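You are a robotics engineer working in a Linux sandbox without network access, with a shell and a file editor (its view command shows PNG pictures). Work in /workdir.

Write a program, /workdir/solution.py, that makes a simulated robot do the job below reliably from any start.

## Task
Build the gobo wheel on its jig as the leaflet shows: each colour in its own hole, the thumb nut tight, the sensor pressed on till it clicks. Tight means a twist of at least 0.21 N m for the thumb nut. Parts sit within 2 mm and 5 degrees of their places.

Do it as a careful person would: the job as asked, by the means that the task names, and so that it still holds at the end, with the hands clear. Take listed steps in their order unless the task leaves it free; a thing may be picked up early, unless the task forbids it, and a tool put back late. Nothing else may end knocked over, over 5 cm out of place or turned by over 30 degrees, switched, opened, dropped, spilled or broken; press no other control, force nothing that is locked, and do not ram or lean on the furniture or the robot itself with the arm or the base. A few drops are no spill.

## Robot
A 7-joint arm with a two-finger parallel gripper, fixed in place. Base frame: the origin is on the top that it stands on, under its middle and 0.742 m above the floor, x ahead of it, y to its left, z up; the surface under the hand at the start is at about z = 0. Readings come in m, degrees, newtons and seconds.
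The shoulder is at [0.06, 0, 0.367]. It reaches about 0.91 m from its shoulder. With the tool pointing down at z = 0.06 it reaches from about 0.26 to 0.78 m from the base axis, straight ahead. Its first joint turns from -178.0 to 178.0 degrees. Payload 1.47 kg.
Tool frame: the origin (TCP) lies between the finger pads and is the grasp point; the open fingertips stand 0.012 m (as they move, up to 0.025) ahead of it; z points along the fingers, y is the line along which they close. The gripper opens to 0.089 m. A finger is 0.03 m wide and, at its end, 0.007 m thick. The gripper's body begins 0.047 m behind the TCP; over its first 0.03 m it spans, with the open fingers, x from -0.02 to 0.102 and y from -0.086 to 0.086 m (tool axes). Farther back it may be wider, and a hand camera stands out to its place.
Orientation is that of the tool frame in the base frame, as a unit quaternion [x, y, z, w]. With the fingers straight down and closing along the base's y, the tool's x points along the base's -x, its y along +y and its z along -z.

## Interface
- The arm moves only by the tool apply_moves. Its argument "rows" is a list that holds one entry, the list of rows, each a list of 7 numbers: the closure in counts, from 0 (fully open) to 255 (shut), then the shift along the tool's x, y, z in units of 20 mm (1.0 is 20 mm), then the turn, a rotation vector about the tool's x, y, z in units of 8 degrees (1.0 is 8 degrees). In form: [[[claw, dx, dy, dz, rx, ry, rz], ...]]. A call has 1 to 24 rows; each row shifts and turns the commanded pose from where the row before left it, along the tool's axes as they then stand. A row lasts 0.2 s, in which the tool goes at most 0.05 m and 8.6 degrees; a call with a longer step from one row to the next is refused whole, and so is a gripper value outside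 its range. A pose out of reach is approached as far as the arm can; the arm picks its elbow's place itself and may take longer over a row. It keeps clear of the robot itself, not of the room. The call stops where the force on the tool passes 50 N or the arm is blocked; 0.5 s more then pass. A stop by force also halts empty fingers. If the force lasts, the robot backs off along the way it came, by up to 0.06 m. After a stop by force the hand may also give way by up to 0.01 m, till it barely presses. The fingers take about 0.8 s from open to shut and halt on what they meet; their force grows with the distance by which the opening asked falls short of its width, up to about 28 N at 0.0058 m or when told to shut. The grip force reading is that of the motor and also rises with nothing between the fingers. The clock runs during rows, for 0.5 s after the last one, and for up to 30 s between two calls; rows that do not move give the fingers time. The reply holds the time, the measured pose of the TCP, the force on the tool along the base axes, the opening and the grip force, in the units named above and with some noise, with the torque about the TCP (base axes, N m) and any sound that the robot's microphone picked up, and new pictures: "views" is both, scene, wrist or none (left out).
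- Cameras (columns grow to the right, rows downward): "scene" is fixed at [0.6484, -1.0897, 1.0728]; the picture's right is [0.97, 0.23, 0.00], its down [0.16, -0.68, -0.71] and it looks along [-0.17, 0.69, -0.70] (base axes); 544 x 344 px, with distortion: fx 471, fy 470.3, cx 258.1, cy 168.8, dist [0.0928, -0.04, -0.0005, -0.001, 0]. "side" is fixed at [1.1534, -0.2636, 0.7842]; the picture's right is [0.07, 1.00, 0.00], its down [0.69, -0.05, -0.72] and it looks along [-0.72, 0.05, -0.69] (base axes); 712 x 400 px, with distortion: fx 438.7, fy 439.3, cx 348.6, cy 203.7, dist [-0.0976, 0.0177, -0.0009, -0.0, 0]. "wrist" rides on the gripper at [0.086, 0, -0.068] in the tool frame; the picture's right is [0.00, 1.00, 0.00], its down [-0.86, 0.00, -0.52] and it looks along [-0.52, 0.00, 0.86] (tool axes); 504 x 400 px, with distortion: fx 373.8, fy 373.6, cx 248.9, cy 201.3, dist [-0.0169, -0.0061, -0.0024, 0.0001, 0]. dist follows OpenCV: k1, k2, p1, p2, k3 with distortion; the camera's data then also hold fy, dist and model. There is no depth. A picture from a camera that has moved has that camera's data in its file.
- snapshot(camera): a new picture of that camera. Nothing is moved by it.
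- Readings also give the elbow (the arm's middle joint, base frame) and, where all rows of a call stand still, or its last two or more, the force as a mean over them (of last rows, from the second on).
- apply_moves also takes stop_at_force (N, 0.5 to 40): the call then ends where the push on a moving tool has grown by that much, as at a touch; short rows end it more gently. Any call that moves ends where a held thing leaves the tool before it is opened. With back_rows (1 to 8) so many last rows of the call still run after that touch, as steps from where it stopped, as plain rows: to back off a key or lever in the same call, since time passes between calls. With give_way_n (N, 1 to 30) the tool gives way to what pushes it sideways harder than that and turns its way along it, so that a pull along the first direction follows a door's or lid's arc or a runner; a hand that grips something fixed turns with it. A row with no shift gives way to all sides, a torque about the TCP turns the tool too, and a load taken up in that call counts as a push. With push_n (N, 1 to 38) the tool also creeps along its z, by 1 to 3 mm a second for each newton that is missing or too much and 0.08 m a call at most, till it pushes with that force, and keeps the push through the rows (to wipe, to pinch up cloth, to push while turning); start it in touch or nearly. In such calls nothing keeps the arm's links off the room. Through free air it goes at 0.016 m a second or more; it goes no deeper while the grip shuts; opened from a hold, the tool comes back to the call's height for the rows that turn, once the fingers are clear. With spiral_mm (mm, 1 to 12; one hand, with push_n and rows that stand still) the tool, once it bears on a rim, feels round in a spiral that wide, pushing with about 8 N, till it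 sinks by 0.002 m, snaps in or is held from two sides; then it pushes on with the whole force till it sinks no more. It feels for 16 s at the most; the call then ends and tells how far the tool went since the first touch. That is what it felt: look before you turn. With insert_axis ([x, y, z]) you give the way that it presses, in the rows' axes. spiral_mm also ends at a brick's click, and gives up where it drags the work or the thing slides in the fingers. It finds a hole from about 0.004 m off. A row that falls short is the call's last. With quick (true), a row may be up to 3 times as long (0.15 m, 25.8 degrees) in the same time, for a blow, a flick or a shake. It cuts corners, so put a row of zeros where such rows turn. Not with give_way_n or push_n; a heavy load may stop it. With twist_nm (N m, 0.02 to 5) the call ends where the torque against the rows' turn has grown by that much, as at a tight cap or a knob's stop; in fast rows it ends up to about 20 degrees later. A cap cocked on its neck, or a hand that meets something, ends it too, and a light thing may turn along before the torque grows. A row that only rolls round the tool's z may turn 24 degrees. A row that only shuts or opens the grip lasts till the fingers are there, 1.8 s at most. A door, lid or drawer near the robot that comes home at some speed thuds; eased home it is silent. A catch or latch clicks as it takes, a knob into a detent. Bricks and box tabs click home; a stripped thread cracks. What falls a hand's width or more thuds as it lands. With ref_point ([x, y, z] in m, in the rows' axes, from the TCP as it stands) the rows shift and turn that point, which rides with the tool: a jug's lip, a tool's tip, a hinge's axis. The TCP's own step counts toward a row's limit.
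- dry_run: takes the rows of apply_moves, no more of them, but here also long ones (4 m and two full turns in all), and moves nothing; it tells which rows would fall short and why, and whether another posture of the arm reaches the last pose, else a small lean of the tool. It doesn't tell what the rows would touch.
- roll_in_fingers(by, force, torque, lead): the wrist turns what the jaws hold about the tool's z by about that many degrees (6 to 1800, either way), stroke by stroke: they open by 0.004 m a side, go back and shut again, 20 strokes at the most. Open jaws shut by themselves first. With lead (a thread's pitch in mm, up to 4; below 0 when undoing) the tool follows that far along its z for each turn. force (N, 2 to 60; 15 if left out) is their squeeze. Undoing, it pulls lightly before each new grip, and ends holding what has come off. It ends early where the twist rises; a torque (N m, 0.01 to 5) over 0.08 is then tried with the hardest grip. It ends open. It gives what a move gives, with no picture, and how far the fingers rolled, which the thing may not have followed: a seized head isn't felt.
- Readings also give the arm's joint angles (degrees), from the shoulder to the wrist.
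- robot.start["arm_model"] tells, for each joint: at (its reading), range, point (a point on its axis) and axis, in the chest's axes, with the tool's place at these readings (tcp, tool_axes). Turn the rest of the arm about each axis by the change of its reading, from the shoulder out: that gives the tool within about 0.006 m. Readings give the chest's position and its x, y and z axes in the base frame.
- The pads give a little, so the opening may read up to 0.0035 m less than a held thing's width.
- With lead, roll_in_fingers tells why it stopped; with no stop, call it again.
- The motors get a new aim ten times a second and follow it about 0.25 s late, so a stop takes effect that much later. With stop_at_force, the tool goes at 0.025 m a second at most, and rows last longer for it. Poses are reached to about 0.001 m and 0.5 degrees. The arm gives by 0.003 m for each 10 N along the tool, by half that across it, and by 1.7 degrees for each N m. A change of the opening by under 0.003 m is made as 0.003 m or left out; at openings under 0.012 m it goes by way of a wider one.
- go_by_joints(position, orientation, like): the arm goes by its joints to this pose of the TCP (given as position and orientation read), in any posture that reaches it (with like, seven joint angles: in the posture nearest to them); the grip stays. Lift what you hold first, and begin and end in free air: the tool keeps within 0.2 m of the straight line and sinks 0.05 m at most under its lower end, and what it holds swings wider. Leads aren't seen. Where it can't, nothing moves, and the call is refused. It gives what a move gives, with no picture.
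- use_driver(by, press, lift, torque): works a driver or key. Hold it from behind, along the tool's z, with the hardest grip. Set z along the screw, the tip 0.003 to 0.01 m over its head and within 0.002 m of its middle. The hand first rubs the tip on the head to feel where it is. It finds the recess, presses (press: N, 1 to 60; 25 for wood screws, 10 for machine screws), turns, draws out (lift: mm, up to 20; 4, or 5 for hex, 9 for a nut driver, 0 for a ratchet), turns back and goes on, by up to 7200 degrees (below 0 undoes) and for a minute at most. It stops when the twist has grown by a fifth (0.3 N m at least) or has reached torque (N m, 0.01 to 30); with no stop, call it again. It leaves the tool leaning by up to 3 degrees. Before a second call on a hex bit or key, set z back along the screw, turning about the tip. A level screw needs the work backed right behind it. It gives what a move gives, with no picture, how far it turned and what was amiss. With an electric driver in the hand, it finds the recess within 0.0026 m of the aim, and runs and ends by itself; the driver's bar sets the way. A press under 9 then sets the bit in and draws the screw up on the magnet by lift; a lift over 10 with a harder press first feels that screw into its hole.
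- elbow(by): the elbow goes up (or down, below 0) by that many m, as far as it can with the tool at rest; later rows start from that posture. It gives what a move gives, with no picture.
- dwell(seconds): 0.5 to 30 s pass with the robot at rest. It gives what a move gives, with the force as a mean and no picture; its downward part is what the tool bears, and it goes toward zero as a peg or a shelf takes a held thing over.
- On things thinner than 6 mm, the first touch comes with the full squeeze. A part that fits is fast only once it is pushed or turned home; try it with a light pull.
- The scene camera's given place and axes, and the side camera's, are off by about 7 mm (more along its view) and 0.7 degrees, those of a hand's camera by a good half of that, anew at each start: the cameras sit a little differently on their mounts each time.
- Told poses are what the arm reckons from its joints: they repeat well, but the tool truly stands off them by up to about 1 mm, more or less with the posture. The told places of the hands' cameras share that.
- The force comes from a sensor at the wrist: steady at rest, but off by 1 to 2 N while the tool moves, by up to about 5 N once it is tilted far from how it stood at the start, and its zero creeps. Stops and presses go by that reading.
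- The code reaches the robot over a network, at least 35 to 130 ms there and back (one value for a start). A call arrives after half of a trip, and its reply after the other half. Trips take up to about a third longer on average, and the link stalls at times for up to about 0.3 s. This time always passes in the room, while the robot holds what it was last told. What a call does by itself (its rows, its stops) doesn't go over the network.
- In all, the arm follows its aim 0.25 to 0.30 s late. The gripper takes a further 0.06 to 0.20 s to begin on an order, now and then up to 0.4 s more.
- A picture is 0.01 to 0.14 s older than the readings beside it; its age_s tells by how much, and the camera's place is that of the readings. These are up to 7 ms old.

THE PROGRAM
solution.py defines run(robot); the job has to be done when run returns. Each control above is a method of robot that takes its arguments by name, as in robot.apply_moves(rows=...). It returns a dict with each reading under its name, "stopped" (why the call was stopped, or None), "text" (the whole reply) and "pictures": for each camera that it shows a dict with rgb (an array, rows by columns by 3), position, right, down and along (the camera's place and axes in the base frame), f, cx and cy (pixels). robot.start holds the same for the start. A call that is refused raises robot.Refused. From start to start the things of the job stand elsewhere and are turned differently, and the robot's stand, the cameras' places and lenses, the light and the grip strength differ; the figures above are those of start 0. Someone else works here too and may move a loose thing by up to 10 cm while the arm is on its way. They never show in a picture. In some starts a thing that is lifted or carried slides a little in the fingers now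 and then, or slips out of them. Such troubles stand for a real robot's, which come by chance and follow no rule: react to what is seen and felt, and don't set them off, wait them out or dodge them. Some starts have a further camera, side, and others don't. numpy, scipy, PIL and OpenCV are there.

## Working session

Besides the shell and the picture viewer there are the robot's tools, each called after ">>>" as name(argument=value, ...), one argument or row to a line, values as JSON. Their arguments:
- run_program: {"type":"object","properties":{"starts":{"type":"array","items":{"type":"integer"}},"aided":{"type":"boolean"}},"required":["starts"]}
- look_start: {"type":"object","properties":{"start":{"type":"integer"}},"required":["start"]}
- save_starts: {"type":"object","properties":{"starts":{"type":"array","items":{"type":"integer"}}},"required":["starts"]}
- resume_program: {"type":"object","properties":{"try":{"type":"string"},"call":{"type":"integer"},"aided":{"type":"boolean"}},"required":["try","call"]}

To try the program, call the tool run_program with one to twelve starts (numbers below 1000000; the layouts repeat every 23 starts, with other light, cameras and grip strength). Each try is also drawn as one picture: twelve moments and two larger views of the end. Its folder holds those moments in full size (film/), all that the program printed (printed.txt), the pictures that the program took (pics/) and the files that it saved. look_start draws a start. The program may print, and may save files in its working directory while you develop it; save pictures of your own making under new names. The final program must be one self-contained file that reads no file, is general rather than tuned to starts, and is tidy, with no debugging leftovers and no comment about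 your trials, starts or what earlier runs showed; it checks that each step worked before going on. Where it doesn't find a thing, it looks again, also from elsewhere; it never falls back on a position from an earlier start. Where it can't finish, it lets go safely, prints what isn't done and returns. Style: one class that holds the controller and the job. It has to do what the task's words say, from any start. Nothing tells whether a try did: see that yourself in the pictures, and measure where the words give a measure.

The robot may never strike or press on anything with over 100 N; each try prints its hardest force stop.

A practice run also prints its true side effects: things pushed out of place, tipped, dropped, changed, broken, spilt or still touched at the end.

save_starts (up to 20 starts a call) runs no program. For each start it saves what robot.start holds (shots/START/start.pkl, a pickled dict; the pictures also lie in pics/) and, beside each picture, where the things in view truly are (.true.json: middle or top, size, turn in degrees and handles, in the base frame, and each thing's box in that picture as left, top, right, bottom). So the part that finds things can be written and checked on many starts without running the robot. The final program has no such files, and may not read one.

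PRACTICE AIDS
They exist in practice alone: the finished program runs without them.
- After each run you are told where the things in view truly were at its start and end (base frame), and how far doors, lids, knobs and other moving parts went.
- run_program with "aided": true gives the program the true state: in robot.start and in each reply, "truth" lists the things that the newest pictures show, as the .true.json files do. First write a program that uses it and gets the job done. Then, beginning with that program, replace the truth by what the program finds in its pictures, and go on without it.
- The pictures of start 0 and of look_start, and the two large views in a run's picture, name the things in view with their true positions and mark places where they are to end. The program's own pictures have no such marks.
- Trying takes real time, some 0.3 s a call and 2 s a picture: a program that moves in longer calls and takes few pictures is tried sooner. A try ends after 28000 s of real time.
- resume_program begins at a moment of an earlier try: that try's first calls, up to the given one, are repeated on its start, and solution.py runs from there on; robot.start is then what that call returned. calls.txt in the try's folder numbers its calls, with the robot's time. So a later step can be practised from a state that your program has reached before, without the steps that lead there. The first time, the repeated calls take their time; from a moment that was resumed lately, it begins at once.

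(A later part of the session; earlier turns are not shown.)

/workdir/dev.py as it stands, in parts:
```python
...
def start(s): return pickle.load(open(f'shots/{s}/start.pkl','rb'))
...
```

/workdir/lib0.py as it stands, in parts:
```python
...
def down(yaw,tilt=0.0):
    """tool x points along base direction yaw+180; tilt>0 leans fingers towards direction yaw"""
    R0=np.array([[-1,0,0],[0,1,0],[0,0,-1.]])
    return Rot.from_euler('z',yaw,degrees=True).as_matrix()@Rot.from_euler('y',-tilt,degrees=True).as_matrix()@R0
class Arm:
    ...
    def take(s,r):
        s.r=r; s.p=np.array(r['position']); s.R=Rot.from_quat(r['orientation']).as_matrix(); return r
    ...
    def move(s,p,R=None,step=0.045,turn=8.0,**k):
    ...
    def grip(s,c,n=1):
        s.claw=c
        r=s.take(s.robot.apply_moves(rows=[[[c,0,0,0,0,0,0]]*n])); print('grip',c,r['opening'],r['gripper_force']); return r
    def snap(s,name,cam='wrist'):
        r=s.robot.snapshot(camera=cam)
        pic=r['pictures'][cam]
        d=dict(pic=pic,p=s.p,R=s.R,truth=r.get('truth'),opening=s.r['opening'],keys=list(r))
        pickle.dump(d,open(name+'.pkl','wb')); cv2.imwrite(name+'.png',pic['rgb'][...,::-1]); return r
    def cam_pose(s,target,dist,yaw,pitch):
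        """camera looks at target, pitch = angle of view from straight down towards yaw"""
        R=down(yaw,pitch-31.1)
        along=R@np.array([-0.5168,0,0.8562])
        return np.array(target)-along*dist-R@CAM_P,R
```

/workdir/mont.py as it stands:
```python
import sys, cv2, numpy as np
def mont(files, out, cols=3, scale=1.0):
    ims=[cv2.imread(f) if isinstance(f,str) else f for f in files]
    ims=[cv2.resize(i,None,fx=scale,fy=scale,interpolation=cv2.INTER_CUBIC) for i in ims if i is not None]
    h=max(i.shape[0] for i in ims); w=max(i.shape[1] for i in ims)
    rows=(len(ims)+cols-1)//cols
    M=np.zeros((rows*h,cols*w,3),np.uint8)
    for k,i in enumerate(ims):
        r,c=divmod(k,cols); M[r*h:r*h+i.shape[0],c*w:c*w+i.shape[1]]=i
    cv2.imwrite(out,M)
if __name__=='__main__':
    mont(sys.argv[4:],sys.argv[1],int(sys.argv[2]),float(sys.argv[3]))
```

View /workdir/v/a.png

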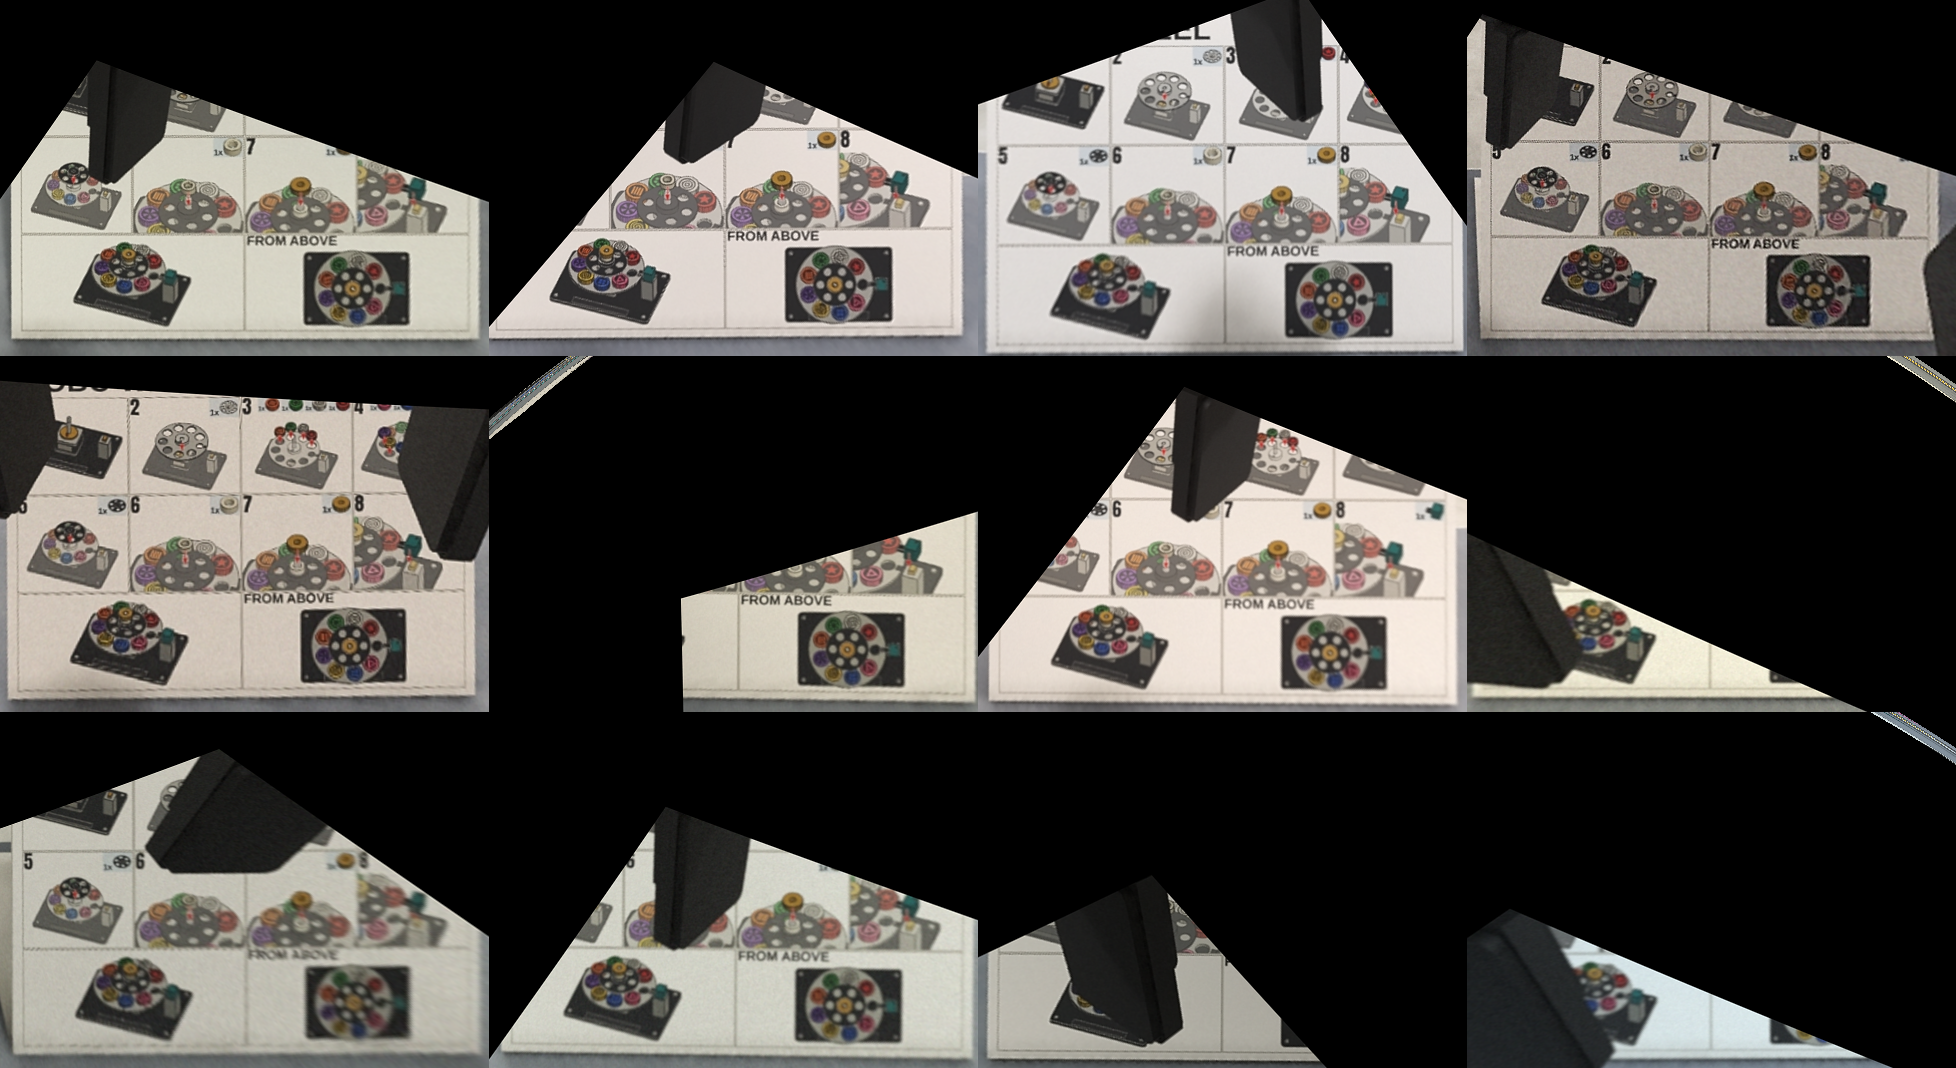

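```bash
cd /workdir; cat >> lib0.py <<'E'
class Kin:
    def __init__(s, st):
        m=st['arm_model']; s.at=np.array(m['at']); s.rng=np.array(m['range'])
        s.pt=np.array(m['point'])+np.array(st['chest position']); s.ax=np.array(m['axis']); s.ax/=np.linalg.norm(s.ax,axis=1)[:,None]
        s.tcp=np.array(m['tcp'])+np.array(st['chest position']); s.R=np.array(m['tool_axes']).T
    def fk(s,q):
        R=np.eye(3); t=np.zeros(3); P=[];A=[]
        rs=Rot.from_rotvec(s.ax*np.radians(np.array(q)-s.at)[:,None]).as_matrix()
        for i in range(7):
            P.append(R@s.pt[i]+t); A.append(R@s.ax[i])
            t=t+R@(s.pt[i]-rs[i]@s.pt[i]); R=R@rs[i]
        return R@s.tcp+t,R@s.R,np.array(P),np.array(A)
    def ik(s,p,R):
        az=np.degrees(np.arctan2(p[1],p[0]-.06))
        q=np.array([az,10,0,110,0,60,0.])
        _,R0,_,_=s.fk(q); x=R0.T@R[:,0]; q[6]=np.degrees(np.arctan2(x[1],x[0]))
        for it in range(100):
            pp,RR,P,A=s.fk(q)
            e=np.r_[p-pp,0.3*Rot.from_matrix(R@RR.T).as_rotvec()]
            J=np.r_[np.cross(A,pp-P).T,0.3*A.T]
            J=np.r_[J,[[0,0,.1,0,0,0,0]]]; e=np.r_[e,-.1*np.radians(q[2])]
            dq=np.linalg.solve(J.T@J+1e-4*np.eye(7),J.T@e); dq*=min(1,.3/np.abs(dq).max())
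            q=q+np.degrees(dq)
            if np.abs(dq).max()<1e-4: break
        q[6]=(q[6]+180)%360-180
        return q,np.linalg.norm(e[:6])
def goto(a,p,R):
    q,e=a.k.ik(np.array(p),R)
    try:
        r=a.take(a.robot.go_by_joints(position=list(map(float,p)),orientation=Rot.from_matrix(R).as_quat().tolist(),like=np.clip(q,-175,175).tolist()))
        print('goto',np.array(p),'err',(a.p-p)*1000,'rot',np.degrees(Rot.from_matrix(a.R.T@R).magnitude()).round(2),'q',r['joint angles'],'want',q.round(),round(e,4),r['stopped'],r['time_s'])
        return True
    except a.robot.Refused as ex:
        print('refused',np.array(p),q.round(),e,ex); return False
E
cat lib0.py > solution.py; cat >> solution.py <<'E'
def run(robot):
    a=Arm(robot); a.k=Kin(robot.start)
    T={t['name']:t for t in robot.start['truth']}
    J=np.array([0.41,-0.09,0.04])
    goto(a,*a.cam_pose(J,0.3,180,5)); a.snap('jig_top')
    for k,y in enumerate([180,120,60,240,300]):
        goto(a,*a.cam_pose(J,0.25,y,55)); a.snap('jig_%d'%k)
    goto(a,*a.cam_pose(J,0.3,180,5))
    for n,y in [('gobo carrier',120),('retaining disc',180),('nylon collar',180),('orange gobo',120),('thumb nut',90),('index sensor',90)]:
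        c=np.array(T[n]['centre'])
        d=0.2 if 'carr' in n else 0.16
        goto(a,*a.cam_pose(c,d,y,5)); a.snap(n.split()[-1]+'_top')
    goto(a,*a.cam_pose(J,0.3,180,5))
    goto(a,*a.cam_pose([0.1,0,0.05],0.4,180,45)); a.snap('base')
E
```

```text
(no output)
```

>>> run_program(
  starts=[0],
  aided=true,
)

```text
start 0: the program ran to its end; ended at 35 s after 28 calls; force stops 0; side effects: none; picture: runs/004_start0/film.png
truly, at the start (base frame, m): gobo carrier middle [0.268, 0.029, 0.008], turned -31.0 degrees; red gobo middle [0.485, -0.337, 0.009], turned -42.0 degrees; white gobo middle [0.421, -0.245, 0.009], turned 4.0 degrees; green gobo middle [0.706, -0.456, 0.009], turned 45.0 degrees; orange gobo middle [0.456, 0.021, 0.009], turned 86.0 degrees; purple gobo middle [0.513, -0.185, 0.009], turned 138.0 degrees; yellow gobo middle [0.528, -0.386, 0.009], turned 161.0 degrees; blue gobo middle [0.603, -0.249, 0.009], turned 101.0 degrees; pink gobo middle [0.581, -0.054, 0.009], turned 133.0 degrees; retaining disc middle [0.334, 0.28, 0.007], turned -65.0 degrees; nylon collar middle [0.462, 0.169, 0.005], turned 64.0 degrees; thumb nut middle [0.652, -0.044, 0.007], turned 11.0 degrees; index sensor middle [0.606, -0.127, 0.011], turned 77.0 degrees; leaflet middle [0.716, 0.114, 0.133], turned -49.0 degrees
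truly, at the end (base frame, m): gobo carrier middle [0.268, 0.029, 0.008], turned -31.0 degrees; red gobo middle [0.485, -0.337, 0.009], turned -42.0 degrees; white gobo middle [0.421, -0.245, 0.009], turned 4.0 degrees; green gobo middle [0.706, -0.456, 0.009], turned 45.0 degrees; orange gobo middle [0.456, 0.021, 0.009], turned 86.0 degrees; purple gobo middle [0.513, -0.185, 0.009], turned 138.0 degrees; yellow gobo middle [0.528, -0.386, 0.009], turned 161.0 degrees; blue gobo middle [0.603, -0.249, 0.009], turned 101.0 degrees; pink gobo middle [0.581, -0.054, 0.009], turned 133.0 degrees; retaining disc middle [0.334, 0.28, 0.007], turned -65.0 degrees; nylon collar middle [0.462, 0.169, 0.005], turned 64.0 degrees; thumb nut middle [0.652, -0.044, 0.007], turned 11.0 degrees; index sensor middle [0.606, -0.127, 0.011], turned 77.0 degrees
5.2, -32.2, -0.1, 171.3, 23.8, 16.9, -36.5] want [-15. -32.  -0. 171.  23.  17. -36.] 0.0 None 3.0
goto [ 0.5087 -0.09    0.156 ] err [-0.2667 -0.2    -0.4247] rot 0.11 q [-9.5, 29.1, 0.0, 105.6, -4.1, 69.0, -7.3] want [-10.  29.   0. 106.  -4.  69.  -7.] 0.0 None 5.3
goto [ 0.4593 -0.1754  0.156 ] err [-0.2333 -0.6521  0.1753] rot 0.27 q [-28.6, 23.5, -0.9, 114.9, 13.8, 63.3, 22.2] want [-29.  23.  -0. 115.  13.  63.  22.] 0.0 None 7.0
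goto [ 0.3607 -0.1754  0.156 ] err [ 0.0333  0.4479 -0.2247] rot 0.23 q [-33.0, 1.0, -7.8, 148.8, 37.4, 41.4, 48.5] want [-41.   1.   0. 149.  37.  41.  49.] 0.0 None 8.6
goto [ 0.4593 -0.0046  0.156 ] err [0.0667 0.0521 0.4753] rot 0.48 q [7.2, 14.1, 1.0, 129.9, -23.9, 53.7, -34.8] want [  8.  14.  -0. 130. -23.  54. -35.] 0.0 None 11.2
goto [ 0.3607 -0.0046  0.156 ] err [0.0333 0.3521 0.1753] rot 0.24 q [5.9, -13.7, 0.4, 166.6, -54.1, 27.3, -64.9] want [  6. -14.   0. 167. -54.  27. -65.] 0.0 None 12.9
goto [ 0.3889 -0.09    0.24  ] err [-0.4129 -0.1     0.2251] rot 0.27 q [-15.3, -32.3, 0.2, 171.4, 24.1, 16.8, -36.6] want [-15. -32.  -0. 171.  23.  17. -36.] 0.0 None 15.4
goto [0.2531 0.0548 0.1083] err [ 0.1148  0.2668 -0.3497] rot 0.21 q [30.3, -13.6, 0.8, 177.2, -58.9, 30.6, 146.3] want [ 31. -14.   0. 177. -59.  31. 146.] 0.0 None 19.8
goto [0.3007 0.28   0.0675] err [-0.0734  0.9     0.2004] rot 0.33 q [49.4, 18.3, 2.0, 147.2, -96.3, 20.6, 144.9] want [ 52.  18.   0. 147. -96.  20. 145.] 0.0 None 21.6
goto [0.4287 0.169  0.0655] err [0.1266 0.1    0.1004] rot 0.14 q [20.1, 22.7, 1.4, 139.5, -124.5, 11.7, 144.1] want [  22.   23.   -0.  139. -125.   11.  145.] 0.0 None 23.4
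goto [0.4393 0.0499 0.0695] err [-0.1367 -1.0616 -0.2996] rot 0.12 q [14.1, 20.0, -1.0, 143.7, -73.0, 25.8, 142.7] want [ 13.  20.   0. 144. -73.  26. 142.] 0.0 None 25.3
goto [ 0.652  -0.0107  0.0675] err [ 0.3     0.3734 -0.3996] rot 0.29 q [8.0, 48.6, -1.6, 92.0, -33.9, 48.4, 121.6] want [  7.  48.   0.  92. -36.  49. 123.] 0.0 None 27.5
goto [ 0.606  -0.0937  0.0715] err [0.2    0.1734 0.1004] rot 0.23 q [-1.0, 40.5, -1.8, 106.5, -41.2, 39.7, 121.3] want [ -3.  40.  -0. 106. -43.  40. 122.] 0.0 None 28.7
goto [ 0.3889 -0.09    0.24  ] err [-0.6129 -0.4     0.0251] rot 0.23 q [-15.6, -32.2, 0.3, 171.2, 24.7, 17.2, -37.4] want [-15. -32.  -0. 171.  23.  17. -36.] 0.0 None 32.8
goto [ 0.2831 -0.      0.2874] err [-0.2227 -0.4    -0.3419] rot 0.11 q [-0.1, -36.2, 0.0, 153.7, 0.0, 76.5, -0.1] want [  0. -36.   0. 154.   0.  77.   0.] 0.0 None 34.8
```

```bash
cd /workdir/runs/004_start0; python3 ../../mont.py ../../v/a.png 3 1.3 jig_top.png jig_?.png;  python3 ../../mont.py ../../v/b.png 4 1 carrier_top.png disc_top.png collar_top.png gobo_top.png nut_top.png sensor_top.png base.png
```

```text
(no output)
```

View /workdir/v/a.png

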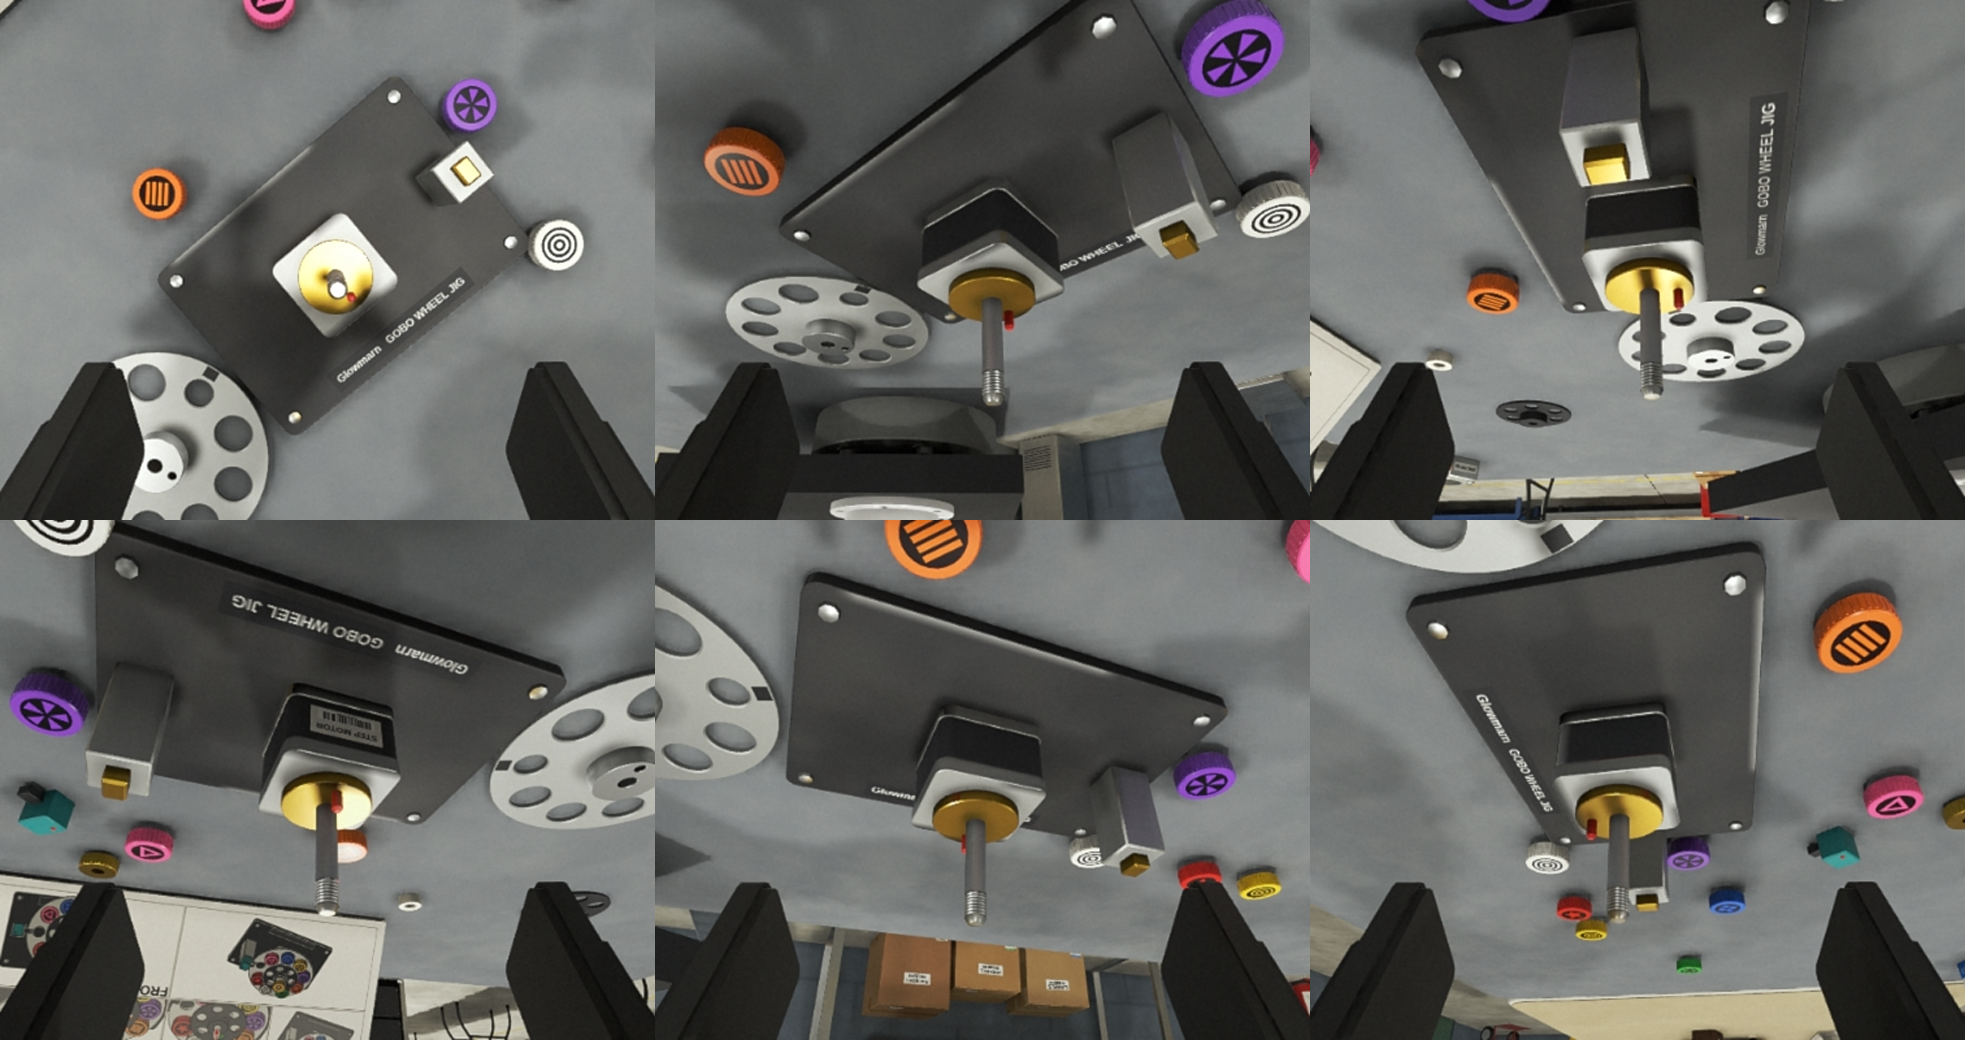

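View /workdir/v/b.png

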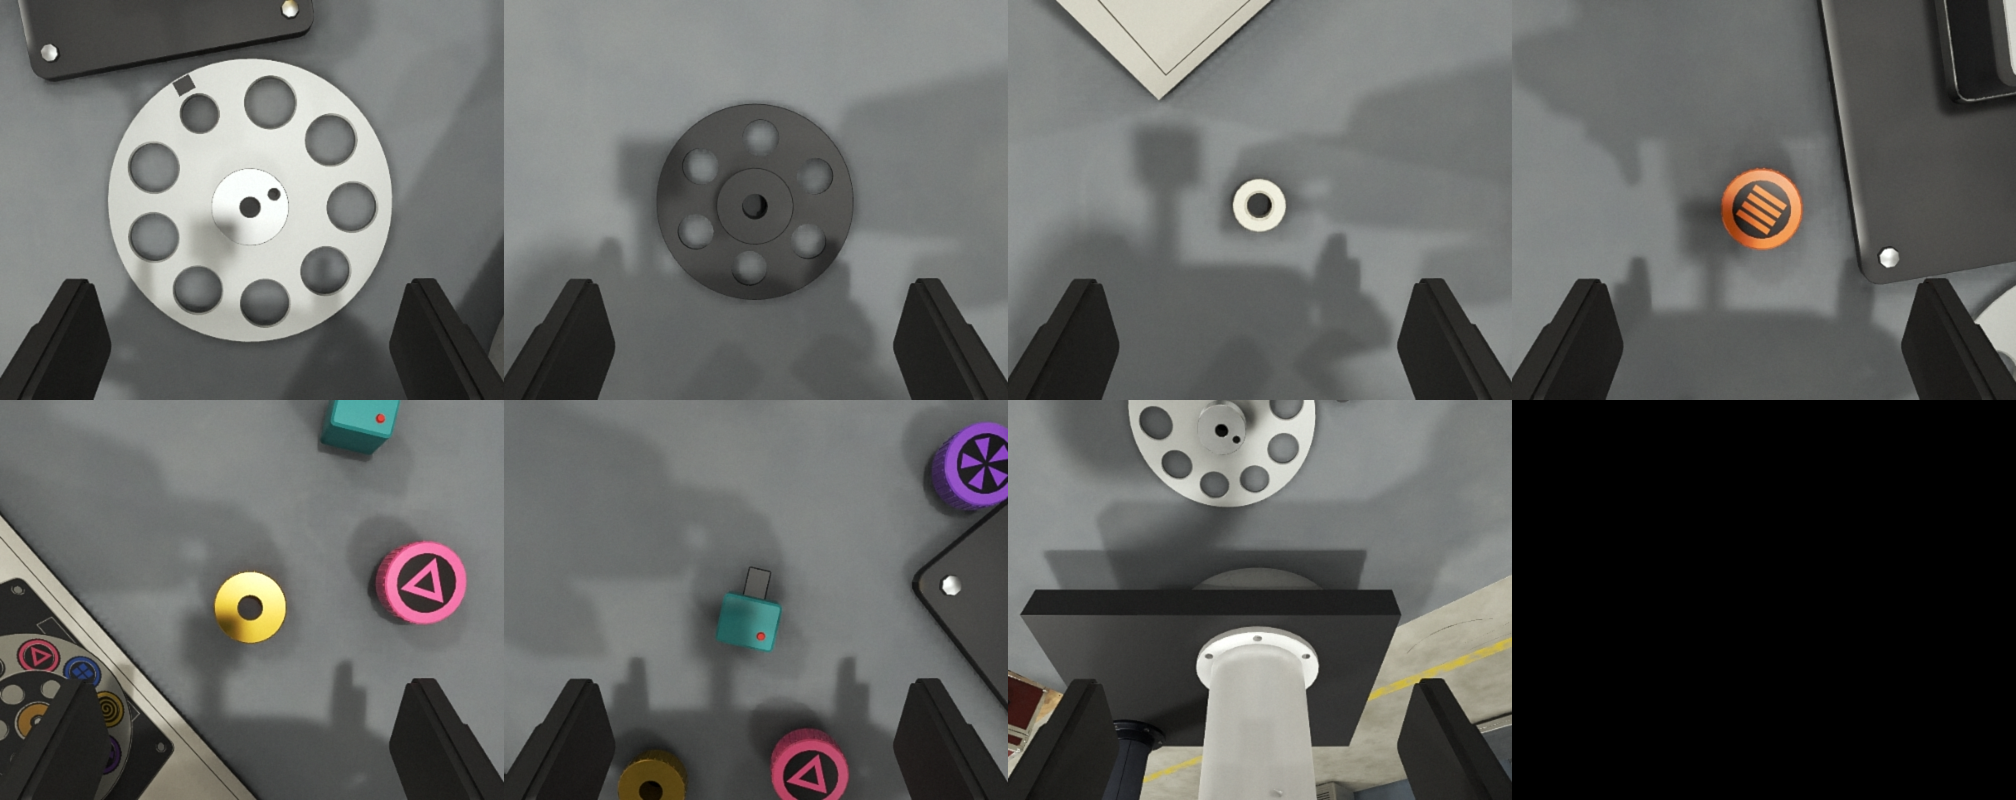

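```bash
cd /workdir; cat lib0.py > solution.py; cat >> solution.py <<'E'
def run(robot):
    a=Arm(robot); a.k=Kin(robot.start)
    T={t['name']:t for t in robot.start['truth']}
    def up(): a.move([a.p[0],a.p[1],0.25])
    for n,y in [('retaining disc',150),('nylon collar',130),('red gobo',120),('index sensor',120),('index sensor',80),('thumb nut',90)]:
        c=np.array(T[n]['centre'])
        p,R=a.cam_pose(c,0.17,y,72)
        if goto(a,[p[0],p[1],0.25],R):
            a.move(p,R); a.snap(n.split()[-1]+'_%d'%y); up()
    goto(a,[0.55,-0.5,0.2],down(140))
    a.move([0.55,-0.5,0.05])
    for c in (0,60,120,150,170,190,210,255):
        a.grip(c); a.snap('fing_%d'%c)
        a.move([0.55,-0.5,0.0],stop_at_force=2,step=0.004)
        r=a.take(robot.dwell(seconds=0.5)); print('TOUCH',c,r['opening'],r['position'],r['contact_force'])
        a.move([0.55,-0.5,0.04])
    print(r['text'])
    print(robot.dry_run(rows=[[[0,20,0,0,0,0,0]]]))
    print(robot.dry_run(rows=[[[0,1,0,0,0,0,0]]]))
E
```

```text
(no output)
```

>>> run_program(
  starts=[0],
  aided=true,
)

```text
start 0: the program ran to its end; ended at 75 s after 62 calls; force stops 0; side effects: none; picture: runs/005_start0/film.png
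truly, at the start (base frame, m): gobo carrier middle [0.268, 0.029, 0.008], turned -31.0 degrees; red gobo middle [0.485, -0.337, 0.009], turned -42.0 degrees; white gobo middle [0.421, -0.245, 0.009], turned 4.0 degrees; green gobo middle [0.706, -0.456, 0.009], turned 45.0 degrees; orange gobo middle [0.456, 0.021, 0.009], turned 86.0 degrees; purple gobo middle [0.513, -0.185, 0.009], turned 138.0 degrees; yellow gobo middle [0.528, -0.386, 0.009], turned 161.0 degrees; blue gobo middle [0.603, -0.249, 0.009], turned 101.0 degrees; pink gobo middle [0.581, -0.054, 0.009], turned 133.0 degrees; retaining disc middle [0.334, 0.28, 0.007], turned -65.0 degrees; nylon collar middle [0.462, 0.169, 0.005], turned 64.0 degrees; thumb nut middle [0.652, -0.044, 0.007], turned 11.0 degrees; index sensor middle [0.606, -0.127, 0.011], turned 77.0 degrees; leaflet middle [0.716, 0.114, 0.133], turned -49.0 degrees
truly, at the end (base frame, m): gobo carrier middle [0.268, 0.029, 0.008], turned -31.0 degrees; red gobo middle [0.485, -0.337, 0.009], turned -42.0 degrees; white gobo middle [0.421, -0.245, 0.009], turned 4.0 degrees; green gobo middle [0.706, -0.456, 0.009], turned 45.0 degrees; orange gobo middle [0.456, 0.021, 0.009], turned 86.0 degrees; purple gobo middle [0.513, -0.185, 0.009], turned 138.0 degrees; yellow gobo middle [0.528, -0.386, 0.009], turned 161.0 degrees; blue gobo middle [0.603, -0.249, 0.009], turned 101.0 degrees; pink gobo middle [0.581, -0.054, 0.009], turned 133.0 degrees; retaining disc middle [0.334, 0.28, 0.007], turned -65.0 degrees; nylon collar middle [0.462, 0.169, 0.005], turned 64.0 degrees; thumb nut middle [0.652, -0.044, 0.007], turned 11.0 degrees; index sensor middle [0.606, -0.127, 0.011], turned 77.0 degrees
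tre': [0.334, 0.28, 0.007], 'size': [0.086, 0.086, 0.013], 'yaw': -65.0, 'tilt': 0, 'foot_top_z': [0.0, 0.013]}, {'name': 'nylon collar', 'centre': [0.462, 0.169, 0.005], 'size': [0.021, 0.021, 0.01], 'yaw': 64.0, 'tilt': 0, 'foot_top_z': [0.0, 0.01]}, {'name': 'thumb nut', 'centre': [0.652, -0.044, 0.007], 'size': [0.029, 0.029, 0.013], 'yaw': 11.0, 'tilt': 0, 'foot_top_z': [0.0, 0.013]}, {'name': 'index sensor', 'centre': [0.606, -0.127, 0.011], 'size': [0.032, 0.024, 0.022], 'yaw': 77.0, 'tilt': 0, 'foot_top_z': [0.0, 0.022]}], 'pictures': {}}
{'stopped': None, 'text': 'every row is in reach', 'every row is in reach': '', 'truth': [{'name': 'gobo carrier', 'centre': [0.268, 0.029, 0.008], 'size': [0.155, 0.155, 0.016], 'yaw': -31.0, 'tilt': 0, 'foot_top_z': [0.0, 0.016]}, {'name': 'red gobo', 'centre': [0.485, -0.337, 0.009], 'size': [0.032, 0.032, 0.018], 'yaw': -42.0, 'tilt': 0, 'foot_top_z': [0.0, 0.018]}, {'name': 'white gobo', 'centre': [0.421, -0.245, 0.009], 'size': [0.032, 0.032, 0.018], 'yaw': 4.0, 'tilt': 0, 'foot_top_z': [0.0, 0.018]}, {'name': 'green gobo', 'centre': [0.706, -0.456, 0.009], 'size': [0.032, 0.032, 0.018], 'yaw': 45.0, 'tilt': 0, 'foot_top_z': [0.0, 0.018]}, {'name': 'orange gobo', 'centre': [0.456, 0.021, 0.009], 'size': [0.032, 0.032, 0.018], 'yaw': 86.0, 'tilt': 0, 'foot_top_z': [0.0, 0.018]}, {'name': 'purple gobo', 'centre': [0.513, -0.185, 0.009], 'size': [0.032, 0.032, 0.018], 'yaw': 138.0, 'tilt': 0, 'foot_top_z': [0.0, 0.018]}, {'name': 'yellow gobo', 'centre': [0.528, -0.386, 0.009], 'size': [0.032, 0.032, 0.018], 'yaw': 161.0, 'tilt': 0, 'foot_top_z': [0.0, 0.018]}, {'name': 'blue gobo', 'centre': [0.603, -0.249, 0.009], 'size': [0.032, 0.032, 0.018], 'yaw': 101.0, 'tilt': 0, 'foot_top_z': [0.0, 0.018]}, {'name': 'pink gobo', 'centre':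 [0.581, -0.054, 0.009], 'size': [0.032, 0.032, 0.018], 'yaw': 133.0, 'tilt': 0, 'foot_top_z': [0.0, 0.018]}, {'name': 'retaining disc', 'centre': [0.334, 0.28, 0.007], 'size': [0.086, 0.086, 0.013], 'yaw': -65.0, 'tilt': 0, 'foot_top_z': [0.0, 0.013]}, {'name': 'nylon collar', 'centre': [0.462, 0.169, 0.005], 'size': [0.021, 0.021, 0.01], 'yaw': 64.0, 'tilt': 0, 'foot_top_z': [0.0, 0.01]}, {'name': 'thumb nut', 'centre': [0.652, -0.044, 0.007], 'size': [0.029, 0.029, 0.013], 'yaw': 11.0, 'tilt': 0, 'foot_top_z': [0.0, 0.013]}, {'name': 'index sensor', 'centre': [0.606, -0.127, 0.011], 'size': [0.032, 0.024, 0.022], 'yaw': 77.0, 'tilt': 0, 'foot_top_z': [0.0, 0.022]}], 'pictures': {}}
```

```bash
cd /workdir/runs/005_start0; grep -E "TOUCH|STOP|refus" printed.txt | cut -c1-200; grep -A14 "^time_s" printed.txt | cut -c1-260 | head -16; python3 - <<'E'
import sys; sys.path.insert(0,'/workdir')
from mont import mont
import cv2
ims=[cv2.imread(f)[110:290,120:380] for f in ['disc_150.png','collar_130.png','gobo_120.png','sensor_120.png','sensor_80.png','nut_90.png']]
ims=[cv2.resize(i,None,fx=2.2,fy=2.2,interpolation=cv2.INTER_CUBIC)[::-1,::-1] for i in ims]
ims+=[cv2.imread(f'fing_{c}.png') for c in (120,170,255)]
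mont(ims,'/workdir/v/a.png',3,1)
E
```

```text
refused [ 0.5111 -0.3822  0.25  ] [-45.  78.   0.   7.  13. 131.  20.] 0.04019934844057893 it found no way there; nothing moved
refused [ 0.6321 -0.1722  0.25  ] [-27.  79.   0.   7.  26. 126.  42.] 0.017391295274648153 it found no way there; nothing moved
STOPPED stopped in row 12: the force on the tool changed by as much as was asked; the commanded pose now lies on the row's line, as far along as the tool got
TOUCH 0 0.0889 [0.5493, -0.4996, 0.0126] [-0.2, -0.4, 0.2]
STOPPED stopped in row 7: the force on the tool changed by as much as was asked; the commanded pose now lies on the row's line, as far along as the tool got
TOUCH 60 0.068 [0.5498, -0.5004, 0.0195] [-0.4, -0.1, 0.7]
STOPPED stopped in row 6: the force on the tool changed by as much as was asked; the commanded pose now lies on the row's line, as far along as the tool got
TOUCH 120 0.0469 [0.5498, -0.4998, 0.0234] [0.1, -0.2, 0.1]
STOPPED stopped in row 6: the force on the tool changed by as much as was asked; the commanded pose now lies on the row's line, as far along as the tool got
TOUCH 150 0.0367 [0.5507, -0.5006, 0.0246] [0.2, -0.2, -0.1]
STOPPED stopped in row 6: the force on the tool changed by as much as was asked; the commanded pose now lies on the row's line, as far along as the tool got
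TOUCH 170 0.0299 [0.5497, -0.4997, 0.025] [-0.6, 0.5, 0.4]
STOPPED stopped in row 5: the force on the tool changed by as much as was asked; the commanded pose now lies on the row's line, as far along as the tool got
TOUCH 190 0.0229 [0.5499, -0.5003, 0.0252] [-0.3, 0.0, 0.0]
STOPPED stopped in row 6: the force on the tool changed by as much as was asked; the commanded pose now lies on the row's line, as far along as the tool got
TOUCH 210 0.0161 [0.5503, -0.4999, 0.0254] [-0.2, 0.0, 0.6]
STOPPED stopped in row 6: the force on the tool changed by as much as was asked; the commanded pose now lies on the row's line, as far along as the tool got
TOUCH 255 0.0 [0.5497, -0.5, 0.0245] [-0.1, -0.3, 0.2]
time_s: 74.1
position: [0.5497, -0.5, 0.0245]
orientation: [0.939, -0.343, 0.0, 0.001]
contact_force: [-0.1, -0.3, 0.2]
mean force: [-0.14, -0.18, 0.23]
moment: [0.03, -0.01, 0.0]
opening: 0.0
gripper_force: 22.3
joint angles: [-44.7, 74.0, -1.8, 49.9, 2.0, 56.1, -6.2]
elbow: [0.2691, -0.209, 0.3982]
chest position: [0.0001, -0.0002, 0.3668]
chest axes: [[1.0, 0.0, 0.0], [0.0, 1.0, 0.0], [0.0, 0.0, 1.0]]
{'stopped': None, 'text': 'would fall short: row 1 (row 1: the arm is stretched; short by 0.38 m and 0.0 degrees; no clear posture reaches the last pose from here)', 'would fall short': 'row 1 (row 1: the arm is stretched; short by 0.38 m and 0.0 degrees; no c
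{'stopped': None, 'text': 'every row is in reach', 'every row is in reach': '', 'truth': [{'name': 'gobo carrier', 'centre': [0.268, 0.029, 0.008], 'size': [0.155, 0.155, 0.016], 'yaw': -31.0, 'tilt': 0, 'foot_top_z': [0.0, 0.016]}, {'name': 'red gobo', 'centr[ WARN:0@0.021] global loadsave.cpp:275 findDecoder imread_('gobo_120.png'): can't open/read file: check file path/integrity
Traceback (most recent call last):
  File "<stdin>", line 4, in <module>
TypeError: 'NoneType' object is not subscriptable
```

View /workdir/v/a.png

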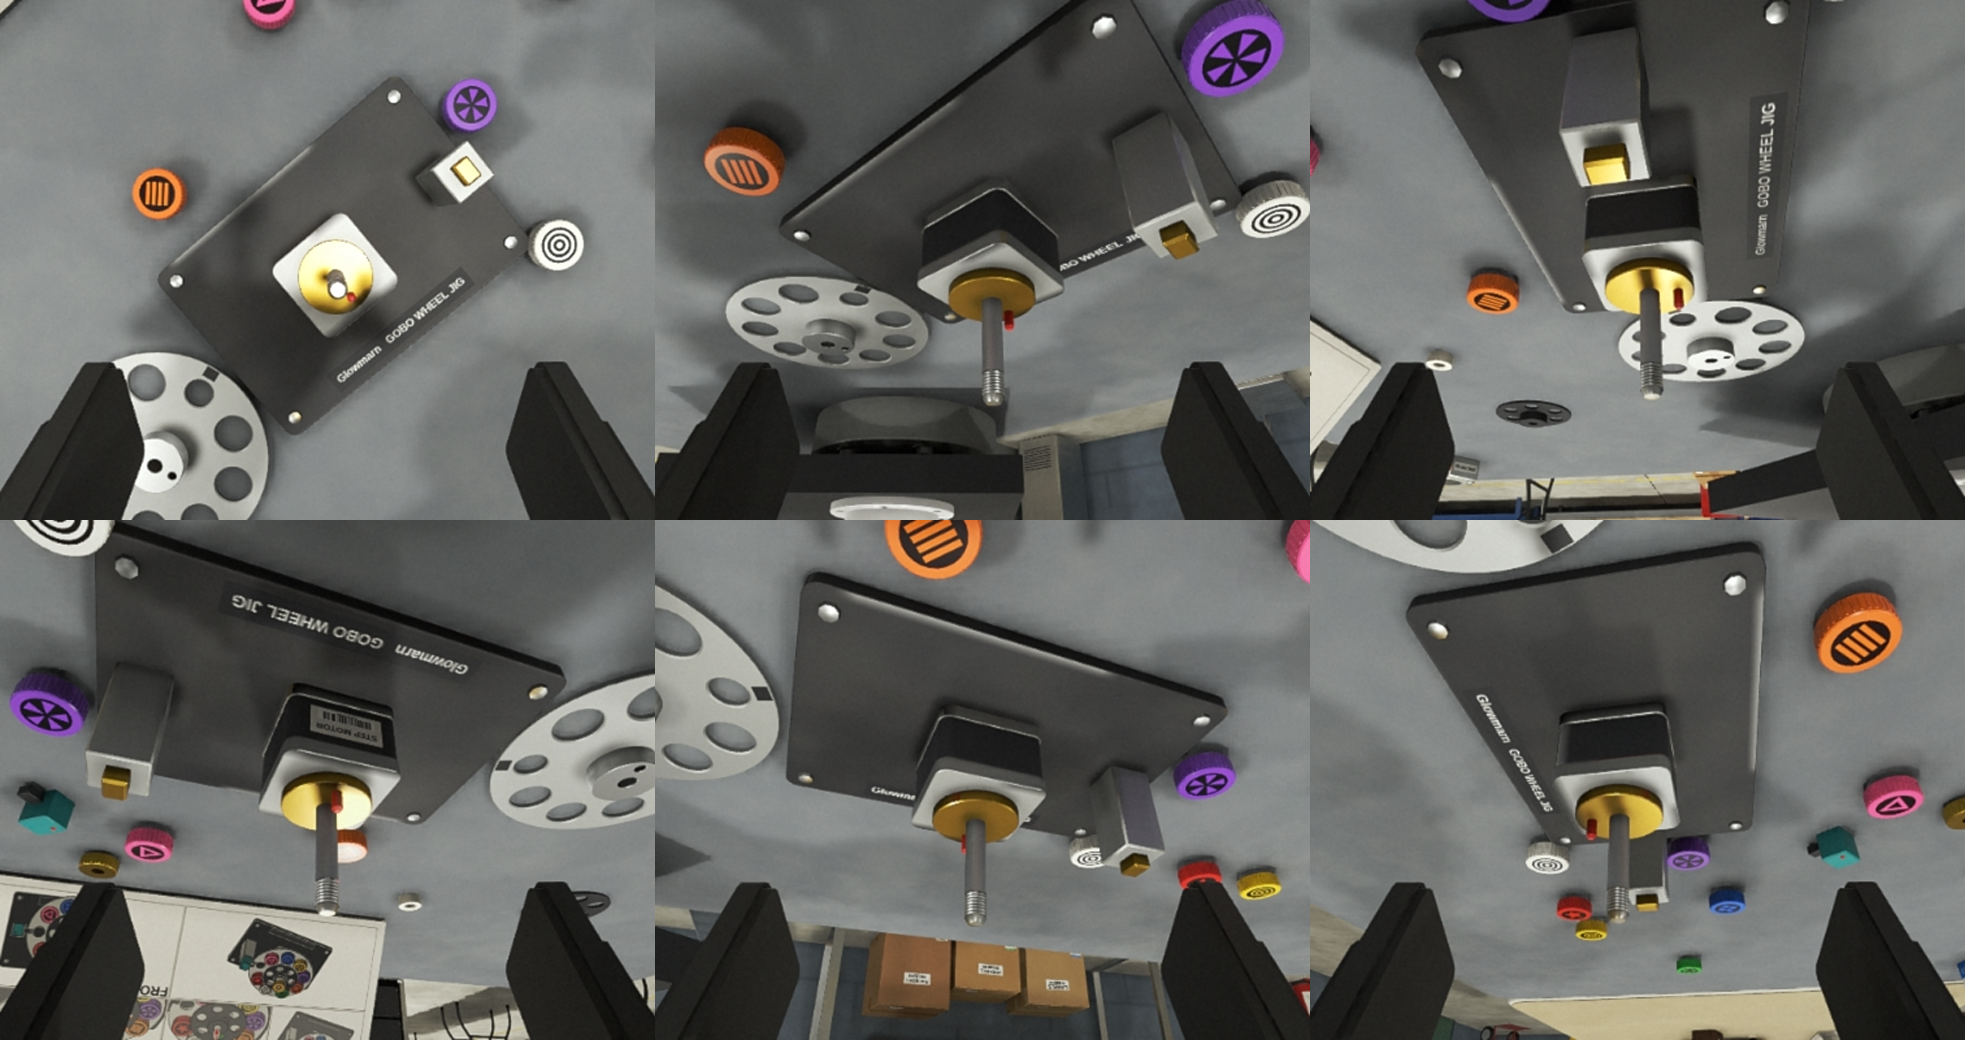

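```bash
cd /workdir/runs/005_start0; python3 - <<'E'
import sys; sys.path.insert(0,'/workdir')
from mont import mont
import cv2
ims=[cv2.imread(f)[130:280,140:360] for f in ['disc_150.png','collar_130.png','sensor_80.png']]
ims+=[cv2.imread('nut_90.png')[90:240,140:360],cv2.imread('sensor_80.png')[130:280,0:220]]
ims=[cv2.resize(i,None,fx=2.2,fy=2.2,interpolation=cv2.INTER_CUBIC)[::-1,::-1] for i in ims]
ims+=[cv2.imread(f'fing_{c}.png')[100:] for c in (170,)]
mont(ims,'/workdir/v/c.png',3,1)
E
```

```text
(no output)
```

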